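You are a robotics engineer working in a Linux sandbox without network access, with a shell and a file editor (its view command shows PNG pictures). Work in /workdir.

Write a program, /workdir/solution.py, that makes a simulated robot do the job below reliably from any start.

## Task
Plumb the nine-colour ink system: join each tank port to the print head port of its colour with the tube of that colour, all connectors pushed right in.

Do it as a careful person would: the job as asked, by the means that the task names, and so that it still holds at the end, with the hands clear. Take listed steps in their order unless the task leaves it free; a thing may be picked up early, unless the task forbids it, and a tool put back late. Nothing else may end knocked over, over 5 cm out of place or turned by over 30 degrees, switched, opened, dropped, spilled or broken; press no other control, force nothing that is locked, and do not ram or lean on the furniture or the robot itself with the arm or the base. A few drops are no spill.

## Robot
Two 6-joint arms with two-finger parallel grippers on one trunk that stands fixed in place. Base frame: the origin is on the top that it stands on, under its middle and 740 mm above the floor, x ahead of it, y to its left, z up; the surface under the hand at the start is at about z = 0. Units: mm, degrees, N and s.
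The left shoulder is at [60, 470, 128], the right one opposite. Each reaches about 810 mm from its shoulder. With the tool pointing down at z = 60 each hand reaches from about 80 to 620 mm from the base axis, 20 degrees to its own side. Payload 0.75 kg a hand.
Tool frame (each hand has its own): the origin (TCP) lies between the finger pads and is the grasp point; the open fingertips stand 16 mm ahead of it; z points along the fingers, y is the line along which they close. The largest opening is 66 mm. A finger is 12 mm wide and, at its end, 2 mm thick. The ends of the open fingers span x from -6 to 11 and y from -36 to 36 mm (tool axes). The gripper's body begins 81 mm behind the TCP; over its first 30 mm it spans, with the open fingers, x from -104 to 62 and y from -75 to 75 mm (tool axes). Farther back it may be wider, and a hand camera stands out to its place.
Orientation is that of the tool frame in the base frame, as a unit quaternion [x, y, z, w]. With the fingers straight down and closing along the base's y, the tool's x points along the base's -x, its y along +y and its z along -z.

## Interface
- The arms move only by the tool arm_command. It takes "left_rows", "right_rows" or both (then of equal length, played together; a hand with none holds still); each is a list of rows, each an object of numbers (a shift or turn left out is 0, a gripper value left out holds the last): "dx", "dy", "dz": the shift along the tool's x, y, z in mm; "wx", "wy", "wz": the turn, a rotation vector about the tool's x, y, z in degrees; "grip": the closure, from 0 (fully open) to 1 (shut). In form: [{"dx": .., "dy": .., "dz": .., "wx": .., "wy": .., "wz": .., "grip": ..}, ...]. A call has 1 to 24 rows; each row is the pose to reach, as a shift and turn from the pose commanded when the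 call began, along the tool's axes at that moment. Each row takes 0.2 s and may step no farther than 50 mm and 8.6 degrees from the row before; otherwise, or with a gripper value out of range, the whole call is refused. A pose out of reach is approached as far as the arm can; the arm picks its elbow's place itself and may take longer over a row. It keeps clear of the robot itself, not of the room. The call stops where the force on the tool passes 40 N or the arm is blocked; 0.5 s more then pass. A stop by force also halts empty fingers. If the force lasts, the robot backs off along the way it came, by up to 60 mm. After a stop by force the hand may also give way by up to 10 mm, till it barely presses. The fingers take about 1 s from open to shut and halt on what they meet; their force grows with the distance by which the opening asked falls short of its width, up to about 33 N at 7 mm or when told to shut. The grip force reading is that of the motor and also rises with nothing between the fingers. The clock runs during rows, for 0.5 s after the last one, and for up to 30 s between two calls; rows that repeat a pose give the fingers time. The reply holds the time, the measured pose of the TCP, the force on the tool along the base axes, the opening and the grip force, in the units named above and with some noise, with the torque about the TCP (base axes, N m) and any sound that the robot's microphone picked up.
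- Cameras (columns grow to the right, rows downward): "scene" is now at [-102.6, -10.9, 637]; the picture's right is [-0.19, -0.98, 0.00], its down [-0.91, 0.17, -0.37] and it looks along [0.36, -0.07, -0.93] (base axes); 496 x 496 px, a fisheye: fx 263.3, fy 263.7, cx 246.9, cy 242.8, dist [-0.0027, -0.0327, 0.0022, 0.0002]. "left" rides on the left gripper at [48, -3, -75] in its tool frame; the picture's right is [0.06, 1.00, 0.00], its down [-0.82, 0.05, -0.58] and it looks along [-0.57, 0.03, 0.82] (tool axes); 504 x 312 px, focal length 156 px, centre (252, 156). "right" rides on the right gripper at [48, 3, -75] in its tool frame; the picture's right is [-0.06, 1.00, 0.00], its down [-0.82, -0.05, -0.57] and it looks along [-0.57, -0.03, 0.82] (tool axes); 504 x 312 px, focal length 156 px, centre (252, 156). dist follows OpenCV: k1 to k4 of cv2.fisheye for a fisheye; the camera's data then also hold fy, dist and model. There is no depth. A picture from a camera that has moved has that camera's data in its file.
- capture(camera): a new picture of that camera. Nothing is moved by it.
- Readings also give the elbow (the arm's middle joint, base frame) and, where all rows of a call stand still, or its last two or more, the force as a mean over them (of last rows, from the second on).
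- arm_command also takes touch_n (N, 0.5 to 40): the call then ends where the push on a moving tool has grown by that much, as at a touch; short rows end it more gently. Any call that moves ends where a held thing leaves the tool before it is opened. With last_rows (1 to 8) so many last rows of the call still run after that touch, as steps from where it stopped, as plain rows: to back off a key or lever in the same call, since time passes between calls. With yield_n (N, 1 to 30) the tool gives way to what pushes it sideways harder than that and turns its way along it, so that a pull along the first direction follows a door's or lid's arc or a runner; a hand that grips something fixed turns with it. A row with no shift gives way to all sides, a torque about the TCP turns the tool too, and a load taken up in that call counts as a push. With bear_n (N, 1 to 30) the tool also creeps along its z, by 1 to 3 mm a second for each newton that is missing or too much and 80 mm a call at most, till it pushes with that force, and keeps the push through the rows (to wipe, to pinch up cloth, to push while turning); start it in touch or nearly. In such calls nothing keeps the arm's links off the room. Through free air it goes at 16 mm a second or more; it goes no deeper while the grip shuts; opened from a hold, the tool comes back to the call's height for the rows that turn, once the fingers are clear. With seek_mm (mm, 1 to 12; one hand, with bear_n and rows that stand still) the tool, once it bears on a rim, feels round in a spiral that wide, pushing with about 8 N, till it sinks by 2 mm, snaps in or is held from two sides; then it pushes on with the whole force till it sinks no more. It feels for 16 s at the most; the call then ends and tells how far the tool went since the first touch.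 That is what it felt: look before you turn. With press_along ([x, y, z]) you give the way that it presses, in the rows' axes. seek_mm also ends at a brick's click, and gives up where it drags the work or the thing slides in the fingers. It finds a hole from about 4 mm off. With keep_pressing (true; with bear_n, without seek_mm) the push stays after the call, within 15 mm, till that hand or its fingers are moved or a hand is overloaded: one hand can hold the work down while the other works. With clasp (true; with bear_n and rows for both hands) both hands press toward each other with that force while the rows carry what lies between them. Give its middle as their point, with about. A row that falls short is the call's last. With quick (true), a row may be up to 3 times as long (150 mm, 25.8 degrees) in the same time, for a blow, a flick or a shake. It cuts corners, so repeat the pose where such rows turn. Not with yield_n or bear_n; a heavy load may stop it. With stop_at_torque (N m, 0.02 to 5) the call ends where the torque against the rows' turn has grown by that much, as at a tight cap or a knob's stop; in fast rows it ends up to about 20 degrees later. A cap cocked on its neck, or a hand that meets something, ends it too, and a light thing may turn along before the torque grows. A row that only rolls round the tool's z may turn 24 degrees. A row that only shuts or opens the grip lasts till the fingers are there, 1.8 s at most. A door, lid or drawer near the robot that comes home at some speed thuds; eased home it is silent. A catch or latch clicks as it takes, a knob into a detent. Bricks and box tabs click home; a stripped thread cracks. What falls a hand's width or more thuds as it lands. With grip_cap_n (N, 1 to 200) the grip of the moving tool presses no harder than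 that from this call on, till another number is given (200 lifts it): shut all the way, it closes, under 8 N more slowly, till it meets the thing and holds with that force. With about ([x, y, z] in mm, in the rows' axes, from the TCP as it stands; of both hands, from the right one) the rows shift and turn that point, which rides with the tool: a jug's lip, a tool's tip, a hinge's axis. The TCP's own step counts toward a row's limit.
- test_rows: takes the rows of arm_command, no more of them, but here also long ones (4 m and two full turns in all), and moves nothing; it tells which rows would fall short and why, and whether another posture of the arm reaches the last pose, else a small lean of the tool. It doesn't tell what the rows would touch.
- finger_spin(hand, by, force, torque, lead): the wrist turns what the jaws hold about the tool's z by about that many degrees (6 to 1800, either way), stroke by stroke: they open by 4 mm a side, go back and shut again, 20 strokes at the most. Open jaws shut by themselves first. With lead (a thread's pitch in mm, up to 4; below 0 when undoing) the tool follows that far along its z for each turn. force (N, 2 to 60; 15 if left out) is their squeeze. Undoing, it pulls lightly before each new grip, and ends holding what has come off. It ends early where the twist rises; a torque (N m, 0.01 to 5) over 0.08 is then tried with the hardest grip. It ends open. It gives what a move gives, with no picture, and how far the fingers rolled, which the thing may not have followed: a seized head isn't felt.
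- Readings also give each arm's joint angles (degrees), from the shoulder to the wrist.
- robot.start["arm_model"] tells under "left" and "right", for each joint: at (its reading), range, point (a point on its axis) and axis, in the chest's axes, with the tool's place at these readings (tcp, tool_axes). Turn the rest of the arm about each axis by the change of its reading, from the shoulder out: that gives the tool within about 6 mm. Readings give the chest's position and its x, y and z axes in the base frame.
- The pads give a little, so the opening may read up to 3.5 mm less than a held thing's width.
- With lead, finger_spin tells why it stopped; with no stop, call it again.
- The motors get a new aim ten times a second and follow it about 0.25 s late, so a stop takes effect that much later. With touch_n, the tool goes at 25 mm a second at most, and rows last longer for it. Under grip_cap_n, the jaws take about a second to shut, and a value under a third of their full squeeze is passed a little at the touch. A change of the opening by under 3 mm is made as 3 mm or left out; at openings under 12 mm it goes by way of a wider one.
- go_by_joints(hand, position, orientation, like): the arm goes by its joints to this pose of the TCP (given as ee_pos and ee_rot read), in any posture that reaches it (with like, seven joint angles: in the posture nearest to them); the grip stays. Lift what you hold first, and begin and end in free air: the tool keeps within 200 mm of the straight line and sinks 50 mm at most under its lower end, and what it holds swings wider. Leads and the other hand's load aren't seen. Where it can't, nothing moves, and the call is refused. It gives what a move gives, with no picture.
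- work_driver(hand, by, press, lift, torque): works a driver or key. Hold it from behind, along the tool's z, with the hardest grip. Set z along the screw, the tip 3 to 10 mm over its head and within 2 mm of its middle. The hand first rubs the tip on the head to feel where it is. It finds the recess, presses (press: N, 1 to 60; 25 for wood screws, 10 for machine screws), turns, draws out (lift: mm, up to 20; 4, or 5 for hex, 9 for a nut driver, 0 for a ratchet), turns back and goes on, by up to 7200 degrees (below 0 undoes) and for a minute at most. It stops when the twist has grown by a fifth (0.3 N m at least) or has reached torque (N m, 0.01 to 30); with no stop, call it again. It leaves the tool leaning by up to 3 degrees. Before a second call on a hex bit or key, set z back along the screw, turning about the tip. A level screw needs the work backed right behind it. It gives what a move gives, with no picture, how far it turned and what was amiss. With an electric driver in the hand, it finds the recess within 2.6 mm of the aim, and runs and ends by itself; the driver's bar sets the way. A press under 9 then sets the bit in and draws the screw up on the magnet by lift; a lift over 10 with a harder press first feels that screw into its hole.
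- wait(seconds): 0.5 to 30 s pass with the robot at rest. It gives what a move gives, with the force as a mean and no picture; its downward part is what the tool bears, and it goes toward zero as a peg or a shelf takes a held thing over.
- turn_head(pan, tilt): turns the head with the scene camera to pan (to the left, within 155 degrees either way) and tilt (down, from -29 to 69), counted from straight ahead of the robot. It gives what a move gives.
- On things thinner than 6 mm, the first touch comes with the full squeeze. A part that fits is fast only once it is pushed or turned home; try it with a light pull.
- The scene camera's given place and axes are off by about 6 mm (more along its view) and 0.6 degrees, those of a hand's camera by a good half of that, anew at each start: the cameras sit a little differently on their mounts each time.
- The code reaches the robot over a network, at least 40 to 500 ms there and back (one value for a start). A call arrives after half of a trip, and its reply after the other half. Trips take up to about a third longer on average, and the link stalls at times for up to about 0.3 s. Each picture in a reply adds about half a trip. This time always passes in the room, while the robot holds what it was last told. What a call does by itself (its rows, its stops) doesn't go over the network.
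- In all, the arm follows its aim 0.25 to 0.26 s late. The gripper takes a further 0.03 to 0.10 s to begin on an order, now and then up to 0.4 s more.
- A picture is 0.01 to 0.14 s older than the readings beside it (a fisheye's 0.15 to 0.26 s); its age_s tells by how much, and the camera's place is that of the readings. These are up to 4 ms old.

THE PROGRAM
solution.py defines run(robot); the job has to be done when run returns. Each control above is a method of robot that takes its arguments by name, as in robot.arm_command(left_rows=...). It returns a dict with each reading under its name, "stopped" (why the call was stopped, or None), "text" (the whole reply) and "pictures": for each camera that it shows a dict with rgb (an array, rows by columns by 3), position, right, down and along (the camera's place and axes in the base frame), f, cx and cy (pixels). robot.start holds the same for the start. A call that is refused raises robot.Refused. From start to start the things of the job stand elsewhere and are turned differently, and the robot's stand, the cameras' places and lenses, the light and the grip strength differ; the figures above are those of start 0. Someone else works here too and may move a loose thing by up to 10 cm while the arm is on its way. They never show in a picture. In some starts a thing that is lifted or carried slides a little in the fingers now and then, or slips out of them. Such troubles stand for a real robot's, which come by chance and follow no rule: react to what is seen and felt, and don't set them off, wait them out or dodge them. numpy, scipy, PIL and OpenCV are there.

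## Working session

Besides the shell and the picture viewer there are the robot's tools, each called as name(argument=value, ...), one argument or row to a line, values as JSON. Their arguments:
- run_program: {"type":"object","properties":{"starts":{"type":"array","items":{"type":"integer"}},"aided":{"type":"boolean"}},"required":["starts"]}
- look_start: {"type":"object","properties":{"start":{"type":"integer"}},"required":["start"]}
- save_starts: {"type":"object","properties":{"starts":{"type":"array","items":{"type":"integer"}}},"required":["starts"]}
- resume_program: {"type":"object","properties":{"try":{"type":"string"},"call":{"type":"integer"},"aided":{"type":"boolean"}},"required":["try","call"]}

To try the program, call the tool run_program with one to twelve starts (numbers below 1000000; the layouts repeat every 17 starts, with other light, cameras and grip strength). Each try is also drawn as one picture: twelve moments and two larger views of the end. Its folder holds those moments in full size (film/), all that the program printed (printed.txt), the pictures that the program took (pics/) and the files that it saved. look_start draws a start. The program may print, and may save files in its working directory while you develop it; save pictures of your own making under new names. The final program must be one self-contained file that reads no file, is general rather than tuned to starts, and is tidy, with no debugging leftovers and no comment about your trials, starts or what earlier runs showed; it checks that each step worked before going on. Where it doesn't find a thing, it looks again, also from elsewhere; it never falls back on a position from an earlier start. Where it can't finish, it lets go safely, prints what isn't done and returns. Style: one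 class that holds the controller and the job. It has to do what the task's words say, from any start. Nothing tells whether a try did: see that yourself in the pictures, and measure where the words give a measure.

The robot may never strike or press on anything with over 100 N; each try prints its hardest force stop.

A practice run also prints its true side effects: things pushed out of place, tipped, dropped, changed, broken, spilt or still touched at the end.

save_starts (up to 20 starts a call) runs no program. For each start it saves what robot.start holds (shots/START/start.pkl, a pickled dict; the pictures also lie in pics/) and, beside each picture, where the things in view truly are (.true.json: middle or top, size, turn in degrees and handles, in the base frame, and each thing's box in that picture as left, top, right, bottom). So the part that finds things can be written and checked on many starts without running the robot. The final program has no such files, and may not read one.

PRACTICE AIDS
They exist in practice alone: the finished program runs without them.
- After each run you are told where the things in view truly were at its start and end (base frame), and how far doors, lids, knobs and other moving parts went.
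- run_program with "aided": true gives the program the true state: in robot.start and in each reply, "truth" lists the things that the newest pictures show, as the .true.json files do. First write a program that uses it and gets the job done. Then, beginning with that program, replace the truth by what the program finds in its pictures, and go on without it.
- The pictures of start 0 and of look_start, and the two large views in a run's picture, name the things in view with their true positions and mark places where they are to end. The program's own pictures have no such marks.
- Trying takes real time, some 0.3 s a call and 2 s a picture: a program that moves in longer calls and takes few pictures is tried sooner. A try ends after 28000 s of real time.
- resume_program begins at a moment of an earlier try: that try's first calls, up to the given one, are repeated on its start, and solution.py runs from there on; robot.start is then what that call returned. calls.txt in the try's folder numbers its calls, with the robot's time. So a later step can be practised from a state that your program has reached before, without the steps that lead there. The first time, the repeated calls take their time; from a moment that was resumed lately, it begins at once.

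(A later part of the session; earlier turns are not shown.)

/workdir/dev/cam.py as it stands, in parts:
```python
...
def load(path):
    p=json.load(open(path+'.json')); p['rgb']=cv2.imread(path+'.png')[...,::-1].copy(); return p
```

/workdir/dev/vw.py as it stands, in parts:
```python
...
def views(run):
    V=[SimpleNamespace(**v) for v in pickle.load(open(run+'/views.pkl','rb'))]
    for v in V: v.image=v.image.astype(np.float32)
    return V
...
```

```bash
cd /workdir; cat dev/src/40_find.py dev/dbg.py dev/build.py dev/n.sh dev/sv.py dev/vw.py
```

```text
    # ---------------------------------------------------------------- finding connectors

    def classify(self, view):
        """How much each pixel looks like each ink, and last like a white connector tip."""
        rows, columns = np.indices(view.image.shape[:2])
        x, y = np.meshgrid(np.arange(100, 460, 4.), np.arange(-280, 520, 4.))
        pixels = project(view, np.dstack([x, y, 0 * x]))
        size = np.array(view.image.shape[1::-1])
        seen = sample(view.image, pixels)[(np.abs(pixels - size / 2) < size / 2).all(-1)]
        seen = seen[seen.mean(1) > .5 * np.percentile(seen.mean(1), 80)]
        image = view.image / np.median(seen, 0)
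        tint = chroma(image + .03)
        u, v = tint[..., 0] - tint[..., 2], (tint[..., 1] - 1 / 3) * 1.55
        hue, strength = np.degrees(np.arctan2(v, u)), np.hypot(u, v)
        ramp = lambda value, low, high: np.clip((value - low) / (high - low), 0, 1)
        near = lambda centre, spread: np.exp(-(((hue - centre + 180) % 360 - 180) / spread) ** 2)
        light = image.mean(-1)
        tone = light / (cv2.medianBlur(np.clip(light * 120, 1, 255).astype(np.uint8), 41) / 120)
        warm = ramp(u, .02, .05) * ramp(strength, .16, .11) * ramp(np.abs(v), .05, .025)
        return np.dstack([
            ramp(light, .55, .4) * ramp(strength, .2, .14), warm * ramp(light, .3, .45),
            near(186, 22) * ramp(strength, .05, .15), near(143, 22) * ramp(strength, .05, .14),
            near(-29, 12) * ramp(strength, .18, .3),
            near(-36, 16) * ramp(strength, .05, .11) * ramp(strength, .36, .28),
            near(13, 13) * ramp(strength, .1, .2), near(-9, 11) * ramp(strength, .12, .22),
            near(84, 30) * ramp(strength, .05, .13), warm * ramp(tone, 1.05, 1.3)]).astype(np.float32)

    def find_connector(self, view, ink, middle, half, yaws):
        classes = self.classify(view)[..., [ink, -1]]
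        xs, ys = (np.arange(c - h - 40, c + h + 40.1) for c, h in zip(middle[:2], half))
        x, y = np.meshgrid(xs, ys, indexing='ij')
        maps = sample(classes, project(view, np.dstack([x, y, 0 * x + 6.5])))
        u, v = np.indices((81, 81)) - 40
        found = []
        for yaw in yaws:
            c, s = yawed(yaw)[:2, 0]
            a, b = c * u + s * v, np.abs(c * v - s * u)
            box = lambda a0, a1, b0, b1: (lambda m: m / m.sum())(
                np.clip(np.minimum(np.minimum(a - a0, a1 - a), np.minimum(b - b0, b1 - b)) + .5, 0, 1))
            kernel = (box(-18, 8, -1, 7) - .6 * box(-18, 8, 7, 12) - .3 * box(8, 15, -1, 7)
                      - .3 * box(-26, -18, 3.5, 8) + .3 * box(-38, -18, -1, 3))
            score = (cv2.filter2D(maps[..., 0], -1, kernel)
                     + cv2.filter2D(maps[..., 1], -1, .3 * box(8, 18, -1, 2.5)))[40:-40, 40:-40]
            i, j = np.unravel_index(score.argmax(), score.shape)
            found.append((score[i, j], xs[i + 40], ys[j + 40], yaw))
        return max(found)

import pickle, time, traceback
np.set_printoptions(precision=1, suppress=True, linewidth=220)
def say(*a): print(*a, file=open('notes.txt', 'a'))
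class Spy:
    def __init__(s, robot):
        s.r = robot; s.start = robot.start; s.Refused = robot.Refused; s.n = 0; s.last = robot.start; s.truth = robot.start.get('truth')
    def __getattr__(s, name):
        def f(**kw):
            t = time.time(); r = getattr(s.r, name)(**kw); s.n += 1
            if 'clock' in r: s.last = r
            if r.get('truth'): s.truth = r['truth']
            o = {k: (len(v) if 'rows' in k else v) for k, v in kw.items()}
            extra = ' | '.join(l for l in r['text'].split('\n') if not l.startswith(('clock', 'left_', 'right_', 'chest', 'head pan', 'truth', 'left joints', 'right joints'))) if name != 'capture' else ''
            say('#%d' % s.n, name, o, 't', r.get('clock'), 'real %.1f' % (time.time()-t), extra[:400])
            return r
        return f
class Dev(InkPlumber):
    def __init__(s, robot, path=None):
        s.kept = []
        if path: s.robot = Spy(robot); s.restore('/workdir/runs/'+path)
        else: super().__init__(Spy(robot))
    def move(s, arm, *poses, **kw):
        r = super().move(arm, *poses, **kw)
        p, R = s.tool(arm)
        say('   ', arm.name, 'at', p, 'err', p-poses[-1][0], np.degrees(turn_of(R@poses[-1][1].T)), 'F', arm.force, 'w', arm.width, 'way', arm.way.astype(int), 'trim', np.round(100*np.degrees(arm.trim[arm.way.astype(int), range(6)])).astype(int))
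        return r
    def look(s, arm=None):
        v = super().look(arm)
        s.kept.append(dict(vars(v), arm=arm and arm.name, image=v.image.astype(np.uint8), n=s.robot.n, width=arm and arm.width, tool=arm and s.tool(arm), truth=s.robot.truth))
        return v
    def sight_panel(s, view, *a, **k):
        ok = super().sight_panel(view, *a, **k)
        if ok: f = view.arm.sightings[-1]; say('    sight', f.support, f.change, view.arm.errors)
        else: say('    sight failed')
        return ok
    def state(s): return {k: v for k, v in vars(s).items() if k not in ('robot', 'kept')}
    def dump(s, name=None):
        pickle.dump((s.state(), s.robot.n), open('state%s.pkl' % (s.robot.n if name is None else name), 'wb'))
    def restore(s, path):
        st, n = pickle.load(open(path, 'rb')); vars(s).update(st); s.robot.n = n
    def finish(s):
        pickle.dump(s.kept, open('views.pkl', 'wb')); s.dump('')
def guarded(d, f):
    try: f(d)
    except Exception: traceback.print_exc(); say(traceback.format_exc())
    d.finish()
def truth(d, name, near):
    T = d.robot.truth; T = T['things'] if isinstance(T, dict) else T
    T = [t for t in T if t['name'] == name+' tube connector']
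    return min(T, key=lambda t: np.linalg.norm(np.array(t['centre'])-near), default=None)
def pick(d, arm, ink, guess, yaw, tilt=22, lean=0, at=-6):
    p = np.array([*guess, 0.])
    d.move(arm, (p+[0,0,70], posture(yaw, 0)), grip=66)
    s, x, y, yaw = d.find_connector(d.look(arm), ink, p, (25, 25), np.arange(yaw-20, yaw+21, 2)); say('found', s, x, y, yaw, truth(d, NAMES[ink], p))
    R = posture(yaw, tilt, lean); C = np.array([x, y, 6.]); ax = yawed(yaw)[:, 0]
    P = C+ax*at+[0,0,-5.5]-R@[9.2,0,16]-ax*5
    d.move(arm, (P+[0,0,25], R), grip=22); d.look(arm)
    d.move(arm, (P+[0,0,6], R)); d.settle(arm, (P, R), .8, 3); d.look(arm)
    r = d.set_grip(arm, 0); say('closed', arm.width, r[arm.name+'_grasp_force'], d.tool(arm)[0]); d.look(arm); say(truth(d, NAMES[ink], p))
    p, Q = d.tool(arm); tip, axis = Q.T@(C+18*ax-p), Q.T@ax; tip[1] = axis[1] = 0; say('tip', tip, axis)
    d.move(arm, (P+[0,0,60], R)); d.look(arm); t = truth(d, NAMES[ink], p); say(t)
    return tip, axis
def front(d, arm, ink, tip, gap, tilt=22, lean=0, up=0):
    p, F = d.port(arm, ink); R = F@posture(0, tilt, lean)
    return p-F[:,0]*gap+UP*up-R@tip, R

def tipnow(d, arm, ink):
    p, R = d.tool(arm); q, F = d.port(arm, ink); return F.T@(p+R@d.tip-q)
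import sys,glob
src=''.join(open(f).read() for f in sorted(glob.glob('/workdir/dev/src/*.py')))
open('/workdir/dev/core.py','w').write(src)
if len(sys.argv)>1:
    if sys.argv[1]=='final': open('/workdir/solution.py','w').write(src)
    else: open('/workdir/solution.py','w').write(src+'\n\n'+open('/workdir/dev/dbg.py').read()+'\n\n'+open(sys.argv[1]).read())
r=$(ls -d /workdir/runs/* | tail -1); [ -n "$2" ] && r=$(ls -d /workdir/runs/$2)
grep -v -E "capture|real [0-9.]+ $" $r/notes.txt | sed 's/ way.*//' | cut -c1-260 | tail -${1:-60}
from vw import *
run=sys.argv[1]
run=sorted(glob.glob('runs/*'))[-1] if run=='last' else glob.glob('runs/'+run)[0]
a,b=int(sys.argv[2]),int(sys.argv[3]); V=[v for v in views(run) if a<=v.n<=b]
if len(sys.argv)>6: V=[v for v in V if v.arm]
ims=[up(v) for v in V]
if len(sys.argv)>6: ims=[i[100:260,182:322].copy() for i in ims]
sheet(ims,'pics/a.png',int(sys.argv[4]),float(sys.argv[5]),[v.n for v in V])
import sys,pickle,glob; sys.path.insert(0,'/workdir/dev')
from core import *
from sheet import sheet
np.set_printoptions(precision=1,suppress=True,linewidth=220)
def views(run):
    V=[SimpleNamespace(**v) for v in pickle.load(open(run+'/views.pkl','rb'))]
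    for v in V: v.image=v.image.astype(np.float32)
    return V
def ortho(v,x0,x1,y0,y1,z=7,s=1):
    X,Y=np.meshgrid(np.arange(x1,x0,-1/s),np.arange(y1,y0,-1/s),indexing='ij')
    return sample(v.image,project(v,np.dstack([X,Y,X*0+z])))
def bgr(i): return np.clip(i,0,255).astype(np.uint8)[...,::-1].copy()
def up(v): return bgr(v.image[::-1,::-1] if v.arm else v.image[60:372])
```

```bash
cd /workdir; cat dev/sheet.py; for f in dev/e3.py dev/e4.py dev/e5.py dev/e6.py; do echo "== $f"; cat $f; done; ls runs; cat shots/0/*.true.json | head -c 1500; ls shots/0 shots/0/pics
```

```text
import sys,cv2,glob,numpy as np
def sheet(ims,out,cols=3,scale=1.3,labels=None):
    ims=[cv2.resize(i,None,fx=scale,fy=scale,interpolation=cv2.INTER_CUBIC) for i in ims]
    H=max(i.shape[0] for i in ims);W=max(i.shape[1] for i in ims)
    o=np.zeros((H*((len(ims)+cols-1)//cols),W*cols,3),np.uint8)
    for k,i in enumerate(ims):
        if labels: cv2.putText(i,str(labels[k]),(4,14),0,0.5,(0,255,255),1)
        o[k//cols*H:k//cols*H+i.shape[0],k%cols*W:k%cols*W+i.shape[1]]=i
    cv2.imwrite(out,o)
if __name__=='__main__':
    run=sys.argv[1]
    if run=='last': run=sorted(glob.glob('runs/*'))[-1]
    fs=sorted(glob.glob(run+'/pics/*.png'),key=lambda f:int(f.split('/')[-1].split('_')[0]))[3:]
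    a,b=int(sys.argv[2]),int(sys.argv[3]); fs=fs[a:b or None]
    ims=[cv2.imread(f)[::-1,::-1].copy() if 'scene' not in f else cv2.imread(f)[30:342] for f in fs]
    sheet(ims,'pics/a.png',int(sys.argv[4]) if len(sys.argv)>4 else 3,float(sys.argv[5]) if len(sys.argv)>5 else 1.3,[f.split('/')[-1] for f in fs])
== dev/e3.py
def show(d, arm, q0, tag=''):
    say(tag, np.round(100*np.degrees(arm.q-q0)).astype(int), np.round(100*np.degrees(arm.aim-q0)).astype(int), d.tool(arm)[0], arm.force)
def step(d, arm, dq):
    arm.aim = arm.aim+np.radians(dq); d.command(arm, [d.chain(arm, arm.aim)[:2]])
def job(d):
    arm = d.right
    d.move(arm, (np.array([400, -200, 120.]), posture(0, 22)))
    d.move(arm, (np.array([430, -200, 70.]), posture(0, 22))); q0 = arm.q; show(d, arm, q0)
    for i in range(4): d.take_readings(arm, d.robot.wait(seconds=1)); show(d, arm, q0, 'wait')
    for i in range(6): step(d, arm, np.zeros(6)); show(d, arm, q0, 'noop')
    w = arm.way.copy()
    for i in range(8): step(d, arm, w*.1); show(d, arm, q0, 'fwd')
    for i in range(3): d.take_readings(arm, d.robot.wait(seconds=1)); show(d, arm, q0, 'wait')
    for i in range(14): step(d, arm, -w*.2); show(d, arm, q0, 'back')
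    for i in range(3): d.take_readings(arm, d.robot.wait(seconds=1)); show(d, arm, q0, 'wait')
def run(robot): guarded(Dev(robot,'008_start0/state86.pkl'), job)
== dev/e4.py
def pick(d, arm, ink, guess, yaw, tilt=22, lean=0, at=-6):
    p = np.array([*guess, 0.])
    d.move(arm, (p+[0,0,70], posture(yaw, 0)), grip=66)
    s, x, y, yaw = d.find_connector(d.look(arm), ink, p, (25, 25), np.arange(yaw-20, yaw+21, 2)); say('found', s, x, y, yaw, truth(d, NAMES[ink], p))
    R = posture(yaw, tilt, lean); C = np.array([x, y, 6.]); ax = yawed(yaw)[:, 0]
    P = C+ax*at+[0,0,-5.5]-R@[9.2,0,16]-ax*5
    d.move(arm, (P+[0,0,25], R), grip=22); d.look(arm)
    d.move(arm, (P+[0,0,6], R)); d.settle(arm, (P, R), .8, 3); d.look(arm)
    r = d.set_grip(arm, 0); say('closed', arm.width, r[arm.name+'_grasp_force'], d.tool(arm)[0]); d.look(arm); say(truth(d, NAMES[ink], p))
    p, Q = d.tool(arm); tip, axis = Q.T@(C+18*ax-p), Q.T@ax; tip[1] = axis[1] = 0; say('tip', tip, axis)
    d.move(arm, (P+[0,0,60], R)); d.look(arm); t = truth(d, NAMES[ink], p); say(t)
    return tip, axis
def front(d, arm, ink, tip, gap, tilt=22, lean=0, up=0):
    p, F = d.port(arm, ink); R = F@posture(0, tilt, lean)
    return p-F[:,0]*gap+UP*up-R@tip, R

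def tipnow(d, arm, ink):
    p, R = d.tool(arm); q, F = d.port(arm, ink); return F.T@(p+R@d.tip-q)
def job(d):
    d.robot.turn_head(pan=15, tilt=50); d.robot.wait(seconds=.5)
    d.left.panel, d.right.panel = d.find_panels(d.look())
    for arm in d.arms:
        d.calibrate(arm)
        if arm.side > 0: d.move(arm, (np.array([260, 400, 200.]), posture(0, 0)))
    d.dump(); ink = 8
    d.robot.turn_head(pan=150, tilt=-20); d.look()
    d.tip, axis = pick(d, arm, ink, (355, -176), -90); d.dump()
    d.move(arm, front(d, arm, ink, d.tip, 60, up=30), front(d, arm, ink, d.tip, 40), front(d, arm, ink, d.tip, 25)); d.sight_panel(d.look(arm), (2, 1))
    d.move(arm, front(d, arm, ink, d.tip, 14)); d.sight_panel(d.look(arm), (2, 1)); say(tipnow(d, arm, ink), truth(d, NAMES[ink], d.tool(arm)[0])); d.dump()
    for g in (6, 0, -4, -8, -12, -16, -20):
        d.move(arm, front(d, arm, ink, d.tip, g), free=g > 0); d.look(arm); say(g, tipnow(d, arm, ink), truth(d, NAMES[ink], d.tool(arm)[0])['centre']); d.dump()
def run(robot): guarded(Dev(robot), job)
== dev/e5.py
def at(d, arm, ink, g, dy, dz):
    p, R = front(d, arm, ink, d.tip, g, up=1+dz); return p+[0, dy, 0], R
def job(d):
    arm = d.right; ink = 8
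    for dy, dz in ((0,-1.5),(1.5,0),(0,1.5),(-2,-2),(3,1)):
        d.move(arm, at(d, arm, ink, 7, dy, dz)); d.move(arm, at(d, arm, ink, 1, dy, dz)); say('TRY', dy, dz, tipnow(d, arm, ink))
        p, R, _ = d.chain(arm, arm.aim); ax = d.tool(arm)[1].T@d.port(arm, ink)[1][:, 0]
        r = d.command(arm, [(p, R)]*2, bear_n=8, seek_mm=4, press_along=ax.tolist()); say('after', tipnow(d, arm, ink), arm.force)
        d.look(arm); say(truth(d, NAMES[ink], d.tool(arm)[0]))
        d.lose_aim(arm)
        if 'snap' in r['text'].split('heard')[-1] and 'heard' in r['text']: break
        d.move(arm, at(d, arm, ink, 20, dy, dz)); d.move(arm, at(d, arm, ink, 13, dy, dz)); d.look(arm)
def run(robot): guarded(Dev(robot,'012_start0/state51.pkl'), job)
== dev/e6.py
def job(d):
    arm = d.right; ink = 8; rec = []
    base = arm.q+d.lag(arm, arm.q, np.zeros(6))
    def go(aim):
        P = d.chain(arm, aim)[:2]; a0 = d.chain(arm, arm.aim)[:2]
        r = d.command(arm, d.between(a0, P, 5, 1)+[P]*3); arm.aim = aim
        W = np.r_[r['right_wrist_force'], np.array(r['right_torque'])*1000]; tau = d.chain(arm, arm.q)[2].T@W/1000
        rec.append((aim-arm.q, tau)); say(np.round(100*np.degrees(aim-arm.q)).astype(int), np.round(tau*100).astype(int), arm.force, tipnow(d, arm, ink), r['stopped'])
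    go(base)
    for j, a in enumerate((.6, 1.5, 1., 1.5, 1.2, 3)):
        for s in (1, -1): go(base+np.radians(a*s)*np.eye(6)[j])
    go(base); d.look(arm)
    pickle.dump(rec, open('rec.pkl', 'wb'))
    for g in (2, 6, 10):
        d.move(arm, front(d, arm, ink, d.tip, -12+g, up=1), free=False); say(tipnow(d, arm, ink))
    d.move(arm, front(d, arm, ink, d.tip, -12, up=1), free=False); d.set_grip(arm, 22); d.look(arm)
    d.move(arm, front(d, arm, ink, d.tip, 5, up=30)); d.look(arm)
    d.move(arm, front(d, arm, ink, d.tip, 70, up=70), grip=66); d.look(arm)
    d.robot.turn_head(pan=15, tilt=50); d.move(arm, (np.array([260, -400, 200.]), posture(0, 0))); d.look()
def run(robot): guarded(Dev(robot,'013_start0/state.pkl'), job)
002_start0
003_start0
004_start0
005_start0
006_start0
006_start10
006_start12
006_start14
006_start2
006_start4
006_start7
006_start8
007_start0
007_start1
008_start0
008_start1
008_start3
009_start0
010_start0
011_start0
012_start0
013_start0
014_start0
015_start0
shots/0:
pics
start.pkl

shots/0/pics:
000_left.json
000_left.png
000_left.true.json
000_right.json
000_right.png
000_right.true.json
000_scene.json
000_scene.png
000_scene.true.jsoncat: 'shots/0/*.true.json': No such file or directory
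```

View /workdir/start0/pics/000_scene.png

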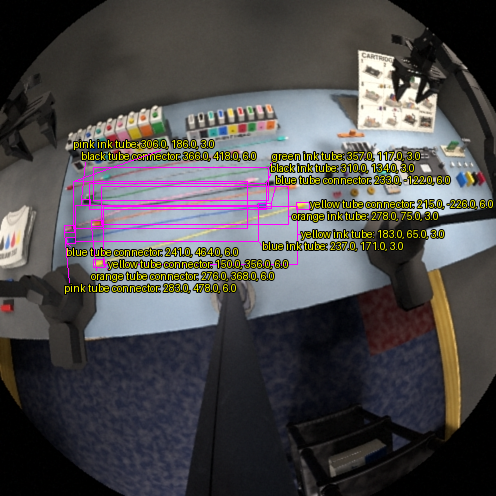

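```bash
cd /workdir; python3 dev/build.py; python3 - <<'E'
import sys; sys.path.insert(0,'dev')
from vw import *
V=views('runs/012_start0')
print([(v.n,v.arm,v.width) for v in V])
E
sh dev/n.sh 40 '012*' | cut -c1-200; python3 dev/sv.py '012*' 40 70 4 3.4 z
```

```text
[(3, None, None), (6, 'left', 65.9), (8, 'left', 65.9), (10, 'left', 65.9), (12, 'left', 65.9), (14, 'left', 65.9), (16, 'left', 65.9), (18, 'left', 65.9), (22, 'right', 65.9), (24, 'right', 65.9), (26, 'right', 65.9), (28, 'right', 65.9), (30, 'right', 65.9), (32, 'right', 65.9), (34, 'right', 65.9), (36, None, None), (38, 'right', 65.9), (40, 'right', 21.9), (43, 'right', 21.9), (45, 'right', 11.9), (47, 'right', 11.9), (49, 'right', 11.9), (51, 'right', 11.9), (53, 'right', 11.9), (55, 'right', 11.9), (57, 'right', 11.9), (59, 'right', 11.9), (61, 'right', 11.9), (63, 'right', 11.9), (65, 'right', 11.9)]
    right at [409.6 -84.   75.4] err [-2.8 -1.9 -4.6] [-0.6  0.5  0. ] F [-3.3 -3.6  1.1] w 65.9
    sight 116 [ 0.5 -0.3  0.5  0.  -0.   0.1] [-0.1  0.1  0.1 -0.7 -2.  -1.5 -0.  -0.1 -0.   0.1 -0.1 -0.1 -0.   0.1  0.2  0.4 -1.4 -3.8  2.3 -0.1]
    right at [ 402.8 -101.4   82.2] err [0.7 0.2 2.2] [-0.   0.1 -0.1] F [-1.1 -1.4 -4.1] w 65.9
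    sight 127 [-0.4 -0.2 -0.3 -0.  -0.2 -0. ] [-0.1  0.1  0.1 -0.7 -2.1 -1.5 -0.  -0.  -0.   0.1 -0.1 -0.1 -0.   0.3  0.7  0.6 -1.6 -3.5  2.9 -0.1]
    right at [ 412.8 -111.1   77.9] err [ 0.4 -0.1 -2.1] [ 0.  -0.2  0.2] F [-5.5 -8.8 -1. ] w 65.9
    sight 117 [ 0.   0.1  0.3 -0.1  0.2  0.1] [-0.1  0.1  0.2 -0.7 -2.1 -1.5 -0.  -0.  -0.   0.1 -0.1 -0.2 -0.   0.4  0.5  0.5 -1.1 -4.   2.4 -0.1]
    right at [ 393.3 -131.9   75.9] err [ 1.4 -0.5  0.9] [0.1 0.  0.1] F [ 6.2  7.  -1. ] w 65.9
    sight 57 [ 0.1  0.1  0.   0.1 -0.1  0.2] [-0.1  0.   0.2 -0.7 -2.1 -1.6 -0.1 -0.1  0.1  0.1 -0.1 -0.1 -0.   0.6  0.4  0.6 -1.1 -4.2  2.3 -0.1]
    right at [371.8 -42.3 109.9] err [-0.  -0.8 -0.1] [-0.2 -0.2 -0.2] F [-6.6 -8.7 -2.5] w 65.9
    sight 140 [-0.1  0.4 -0.5 -0.  -0.2 -0. ] [-0.1 -0.   0.2 -0.7 -2.1 -1.6 -0.1 -0.1  0.1  0.  -0.1 -0.1 -0.   0.5  0.3  0.7 -1.  -4.2  2.2 -0. ]
    sight 140 [ 0.7  0.5  0.1 -0.  -0.2 -0. ] [-0.1 -0.   0.2 -0.7 -2.1 -1.6 -0.1 -0.1  0.1  0.  -0.1 -0.1 -0.  -0.3  0.6  0.4 -0.8 -4.2  2.2  0. ]
    right at [ 354.3 -176.3   69.5] err [-0.7 -0.3 -0.5] [ 0.1  0.3 -0.2] F [ 6.2  6.3 -0.9] w 65.9
found 1.1466317 361.0 -179.0 -92 {'name': 'green tube connector', 'centre': [355.0, -176.0, 6.0], 'size': [14.0, 14.0, 36.0], 'yaw': 0.0, 'tilt': 90, 'foot_top_z': [-3.0, 16.0]}
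    right at [ 361.1 -168.6   44. ] err [-0.2  2.   0.3] [ 0.1 -0.3 -0.2] F [-6.3 -7.7 -0.2] w 21.9
    right at [ 360.3 -169.4   24.8] err [-1.   1.2  0. ] [-0.1 -0.1  0.1] F [0.8 1.9 2.4] w 21.9
    right at [ 361.2 -171.1   18.6] err [-0.1 -0.6 -0.2] [-0.1  0.1  0. ] F [0.2 1.  1.5] w 21.9
closed 11.9 32.5 [ 361.7 -172.    17.8]
{'name': 'green tube connector', 'centre': [354.0, -176.0, 6.0], 'size': [14.0, 14.0, 36.0], 'yaw': -1.0, 'tilt': 90, 'foot_top_z': [-3.0, 16.0]}
tip [-18.8   0.   20.7] [-0.9  0.   0.4]
    right at [ 362.5 -172.    80.3] err [ 1.2 -1.5  1.5] [ 0.1  0.1 -0.2] F [-0.7 -1.4 -4.9] w 11.9
{'name': 'green tube connector', 'centre': [355.0, -176.0, 69.0], 'size': [14.0, 14.0, 36.0], 'yaw': -2.0, 'tilt': 90, 'foot_top_z': [60.0, 78.0]}
    right at [ 450.3 -140.4   50.8] err [-1.3  1.5  0.7] [-0.1  0.   0.2] F [-6.2 -5.6  0. ] w 11.9
    sight 61 [ 0.1  0.1  0.1 -0.1 -0.1 -0.2] [-0.1  0.   0.1 -0.7 -2.  -1.6 -0.1 -0.1  0.1 -0.  -0.1 -0.1 -0.  -0.3  0.7  0.3 -1.1 -4.1  2.4  0. ]
    right at [ 463.1 -141.6   49.9] err [ 0.4 -0.  -0.2] [-0.  -0.1  0. ] F [-6.4 -6.2 -1.3] w 11.9
    sight 65 [-0.3 -0.1 -0.   0.  -0.  -0.1] [-0.1  0.   0.1 -0.7 -2.  -1.6 -0.1 -0.1  0.1 -0.  -0.1 -0.1 -0.  -0.3  0.7  0.3 -1.1 -4.1  2.5  0. ]
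[-13.6  -0.1   0. ] {'name': 'green tube connector', 'centre': [462.0, -140.0, 39.0], 'size': [14.0, 14.0, 36.0], 'yaw': 90.0, 'tilt': 90, 'foot_top_z': [30.0, 48.0]}
    right at [ 470.4 -142.    50.4] err [-0.4 -0.5  0.3] [-0.1 -0.1 -0. ] F [-6.8 -5.2 -0.6] w 11.9
6 [-6.1 -0.4  0.3] [470.0, -140.0, 39.0]
    right at [ 476.9 -141.7   49. ] err [ 0.1 -0.1 -1.1] [ 0.   0.1 -0. ] F [-6.1 -5.1 -0.7] w 11.9
0 [ 0.3 -0.2 -1.4] [476.0, -140.0, 38.0]
    right at [ 478.2 -141.    49.9] err [-2.6  0.5 -0.2] [ 0.   0.4 -0.1] F [-11.9  -9.1   1.9] w 11.9
-4 [ 1.5  0.5 -0.6] [477.0, -139.0, 39.0]
    right at [ 478.3 -140.7   49.9] err [-6.5  0.9 -0.2] [-0.1  0.9 -0.3] F [-20.4 -12.7   5.2] w 11.9
-8 [ 1.6  0.6 -0.7] [477.0, -139.0, 39.0]
    right at [ 479.2 -140.1   46.7] err [-9.6  1.4 -3.4] [-0.3  1.6 -0.5] F [-24.8 -15.3   3.6] w 11.9
-12 [ 2.1  0.8 -4.4] [478.0, -139.0, 37.0]
    right at [ 483.2 -140.9   45.1] err [-9.6  0.6 -5.1] [-0.4  1.7 -0.5] F [-24.6 -15.2   3.7] w 11.9
-16 [ 6.   0.2 -6. ] [481.0, -140.0, 36.0]
    right at [ 485.6 -140.9   41.2] err [-11.2   0.6  -8.9] [-0.7  2.1 -0.4] F [-25.9 -15.6   1.1] w 11.9
-20 [ 8.6  0.2 -9.8] [481.0, -140.0, 33.0]
```

View /workdir/pics/a.png

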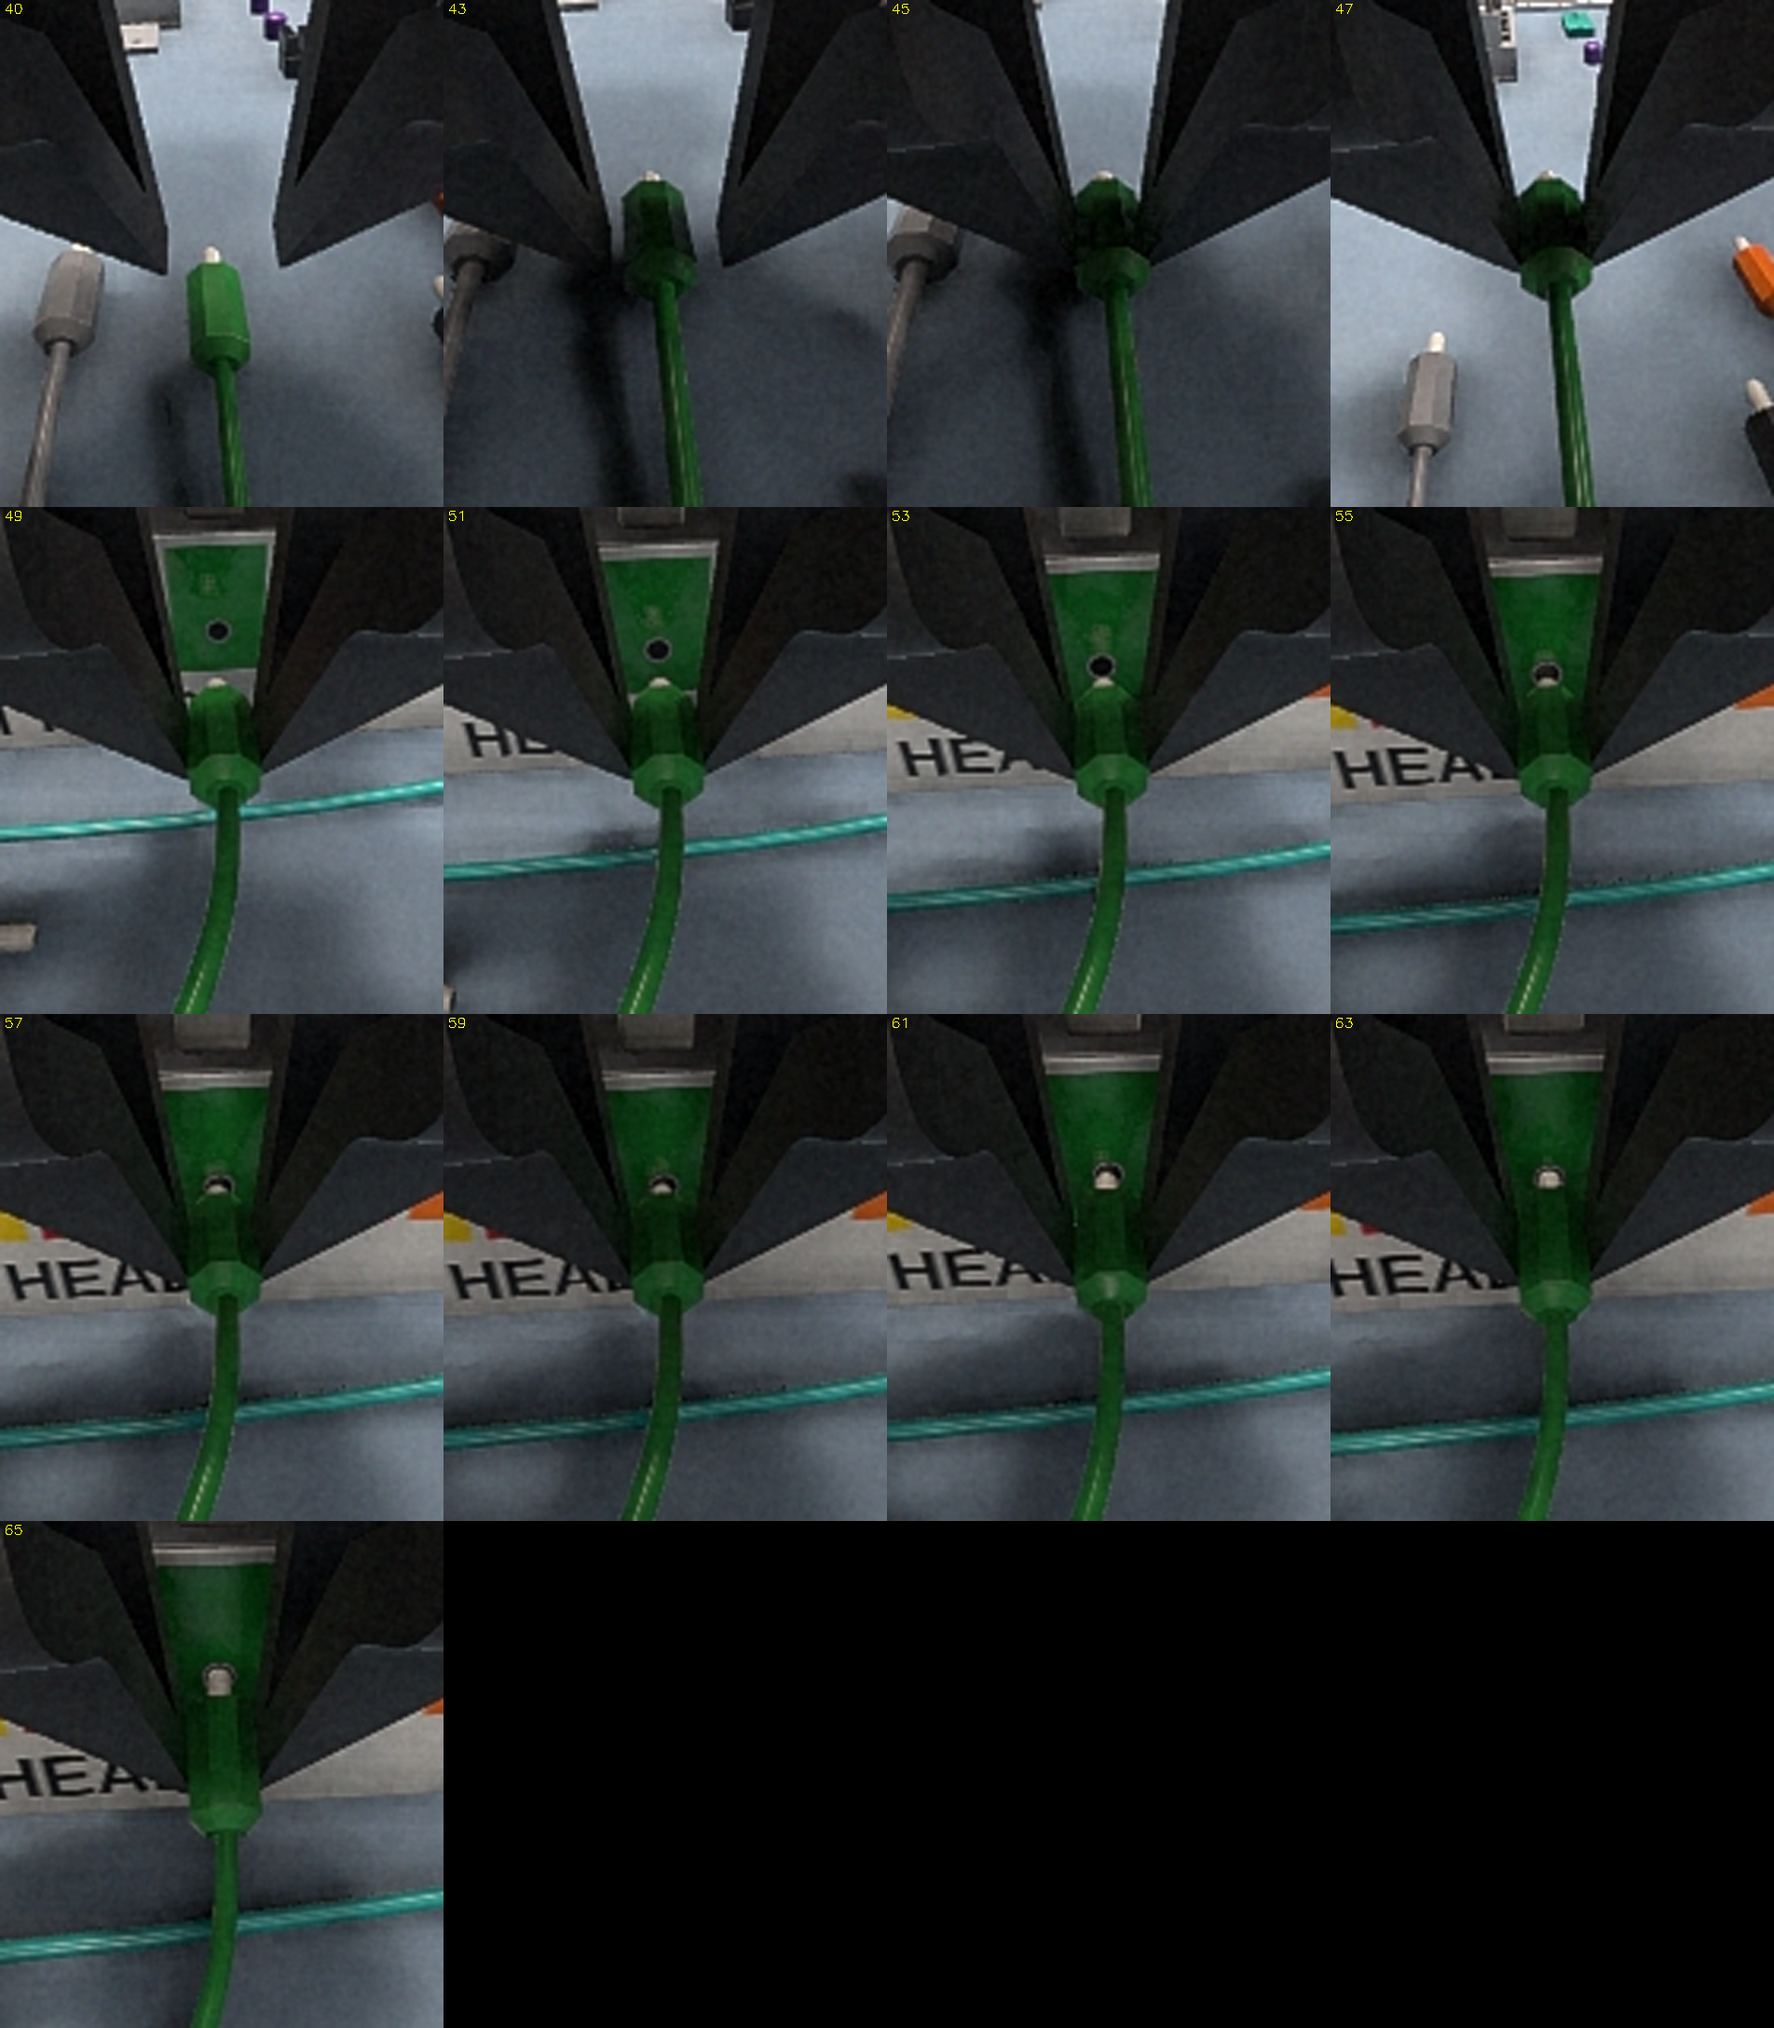

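```bash
cd /workdir; df -h . | tail -1; ls runs/012_start0 runs/012_start0/pics | head -50 | tr '\n' ' '; grep -h -i heard runs/*/notes.txt | head -5 | cut -c1-300; python3 - <<'E'
import pickle,numpy as np
s=pickle.load(open('shots/0/start.pkl','rb'))
print(s.keys()); print(s['arm_model']['right']['range'], s['arm_model']['right']['at'])
E
sh dev/n.sh 45 '014*' | cut -c1-200
```

```text
/dev/vda        252G  1.9G   80G   3% /
runs/012_start0: calls.txt film film.png notes.txt pics printed.txt solution.py state.pkl state34.pkl state47.pkl state51.pkl state53.pkl state55.pkl state57.pkl state59.pkl state61.pkl state63.pkl state65.pkl views.pkl  runs/012_start0/pics: 000_left.json 000_left.png 000_right.json 000_right.png 000_scene.json 000_scene.png 003_scene.json 003_scene.png 006_left.json 006_left.png 009_left.json 009_left.png 011_left.json 011_left.png 014_left.json 014_left.png 017_left.json 017_left.png 019_left.json 019_left.png 022_left.json 022_left.png 027_right.json 027_right.png 029_right.json 029_right.png 032_right.json 032_right.png #62 arm_command {'right_rows': 3} t 96.1 real 1.8 heard: snap
dict_keys(['stopped', 'text', 'clock', 'left_ee_pos', 'left_ee_rot', 'left_wrist_force', 'left_torque', 'left_grip_width', 'left_grasp_force', 'left_joint angles', 'left_elbow', 'right_ee_pos', 'right_ee_rot', 'right_wrist_force', 'right_torque', 'right_grip_width', 'right_grasp_force', 'right_joint angles', 'right_elbow', 'chest position', 'chest axes', 'head pan, tilt', 'pictures', 'arm_model'])
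[[-175.0, 175.0], [-104.0, 70.0], [0.0, 0.0], [2.0, 178.0], [-175.0, 175.0], [-105.0, 126.0], [-175.0, 175.0]] [0.07, -19.27, 0.0, 90.78, -0.04, 108.96, 0.09]
    right at [ 469.9 -141.4   50. ] err [0.1 0.1 0.4] [-0.1 -0.1 -0. ] F [-6.  -5.9 -1.2] w 11.9
    right at [ 475.4 -141.8   49. ] err [-0.3 -0.3 -0.6] [-0.1 -0.1  0.1] F [-5.5 -5.7 -1.4] w 11.9
TRY 0 -1.5 [-1.3 -0.2 -1. ]
#54 arm_command {'right_rows': 2, 'bear_n': 8, 'seek_mm': 4, 'press_along': [-0.9262278956814662, -0.0015101575831963346, 0.37696101215584205]} t 103.9 real 20.7 the right tool went since the first to
after [ 2.3  2.9 -5.7] [-19.3  -2.9  -2.7]
{'name': 'green tube connector', 'centre': [477.0, -138.0, 36.0], 'size': [14.0, 14.0, 36.0], 'yaw': 113.0, 'tilt': 100, 'foot_top_z': [24.0, 48.0]}
    right at [ 471.  -153.3   55.8] err [ 14.2 -11.8   6.1] [-0.9 -2.1 -0.8] F [ 7.4  6.6 -1.6] w 11.9
    right at [ 463.9 -140.6   52. ] err [0.1 1.  2.4] [ 0.5 -0.1 -0.3] F [-6.5 -6.  -1.6] w 11.9
    right at [ 469.4 -140.8   50.5] err [-0.4 -0.8 -0.6] [ 0. -0.  0.] F [-6.6 -7.  -0.7] w 11.9
    right at [ 476.8 -139.9   50.6] err [ 1.   0.1 -0.5] [-0.1 -0.  -0. ] F [-6.6 -6.8 -0.7] w 11.9
TRY 1.5 0 [0.  1.6 0.5]
#61 arm_command {'right_rows': 2, 'bear_n': 8, 'seek_mm': 4, 'press_along': [-0.9270446540829049, 0.0005919825015172439, 0.3749504752537664]} t 127.8 real 23.8 the right tool went since the first touc
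after [ 7.4  2.2 -4.4] [-24.6  -3.1  -2.8]
{'name': 'green tube connector', 'centre': [479.0, -139.0, 40.0], 'size': [14.0, 14.0, 36.0], 'yaw': 144.0, 'tilt': 123, 'foot_top_z': [22.0, 57.0]}
    right at [ 479.8 -158.5   62.9] err [ 23.  -18.4  11.8] [ 0.  -2.5 -2.3] F [ 8.   6.4 -1.6] w 11.9
    right at [ 464.  -139.5   51.9] err [0.2 0.6 0.8] [-0.  -0.1  0.3] F [-3.2 -2.   0.8] w 11.9
    right at [ 469.2 -140.9   52.7] err [-0.6  0.7  0.1] [ 0.3  0.1 -0.2] F [-6.3 -6.2  0.1] w 11.9
    right at [ 475.6 -142.1   52.9] err [-0.2 -0.5  0.3] [-0.1  0.1 -0. ] F [-5.  -4.7  0.7] w 11.9
TRY 0 1.5 [-1.2 -0.5  2.8]
#68 arm_command {'right_rows': 2, 'bear_n': 8, 'seek_mm': 4, 'press_along': [-0.9277418200537951, 0.0006748268932839902, 0.3732219981886596]} t 151.6 real 23.7 the right tool went since the first touc
after [13.2  0.6 -0.1] [0.9 1.6 0.6]
{'name': 'green tube connector', 'centre': [483.0, -139.0, 45.0], 'size': [14.0, 14.0, 36.0], 'yaw': 154.0, 'tilt': 143, 'foot_top_z': [25.0, 64.0]}
    right at [ 456.2 -142.1   58.3] err [-0.6 -0.5  5.7] [ 0.5 -0.4 -0.2] F [ 7.3  7.5 -1.1] w 11.6
    right at [ 463.6 -140.8   52.7] err [-0.2  0.8  0.1] [-0.1  0.1  0.3] F [-6.4 -6.9 -0.3] w 11.6
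    right at [ 469.2 -142.5   48.6] err [-0.6  1.  -0.5] [ 0.1 -0.1  0.1] F [-3.5 -3.6  1.1] w 11.6
    right at [ 477.  -143.8   49.3] err [ 1.3 -0.3  0.1] [ 0.2 -0.3  0.2] F [-6.6 -5.9 -0.3] w 11.6
TRY -2 -2 [ 0.3 -2.2 -0.7]
#75 arm_command {'right_rows': 2, 'bear_n': 8, 'seek_mm': 4, 'press_along': [-0.9254156732466668, -0.0026360428663331752, 0.37894443258533983]} t 176.7 real 23.2 the right tool went since the first to
after [17.2 -0.2  1.3] [-11.8   7.2   5.6]
{'name': 'green tube connector', 'centre': [486.0, -140.0, 47.0], 'size': [14.0, 14.0, 36.0], 'yaw': 156.0, 'tilt': 154, 'foot_top_z': [26.0, 67.0]}
    right at [ 474.8 -161.3   59.2] err [ 18.  -17.8  10.1] [ 0.3 -2.5 -0.7] F [ 8.1  5.9 -1.3] w 11.9
    right at [ 465.9 -144.7   50.2] err [ 2.1 -1.1  1.1] [ 0.1 -0.1  0. ] F [-6.7 -6.   0.4] w 11.9
    right at [ 469.4 -138.4   51.8] err [-0.4  0.1 -0.3] [ 0.  -0.1  0. ] F [-6.1 -7.3 -0.3] w 11.9
    right at [ 475.7 -139.    51.9] err [-0.1 -0.4 -0.3] [-0.1  0.3 -0.5] F [-6.  -7.1  0.5] w 11.9
TRY 3 1 [-1.2  2.3  1.6]
#82 arm_command {'right_rows': 2, 'bear_n': 8, 'seek_mm': 4, 'press_along': [-0.9292059773000814, 0.008957801030338698, 0.3694536636041151]} t 201.9 real 26.6 the right tool went since the first touch
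after [17.   1.4  5.3] [-16.6   8.4   9.3]
{'name': 'green tube connector', 'centre': [486.0, -139.0, 51.0], 'size': [14.0, 14.0, 36.0], 'yaw': 156.0, 'tilt': 154, 'foot_top_z': [30.0, 71.0]}
    right at [ 475.8 -163.9   53.5] err [ 19.  -25.3   1.4] [-1.4 -1.5 -1.6] F [ 7.3  6.4 -1.7] w 11.9
    right at [ 465.  -138.9   52.1] err [ 1.2 -0.3 -0. ] [-0.1 -0.2  0.1] F [-6.2 -6.8 -0.1] w 11.9
```

```bash
cd /workdir; python3 dev/sv.py '012*' 38 47 2 1.5
```

```text
(no output)
```

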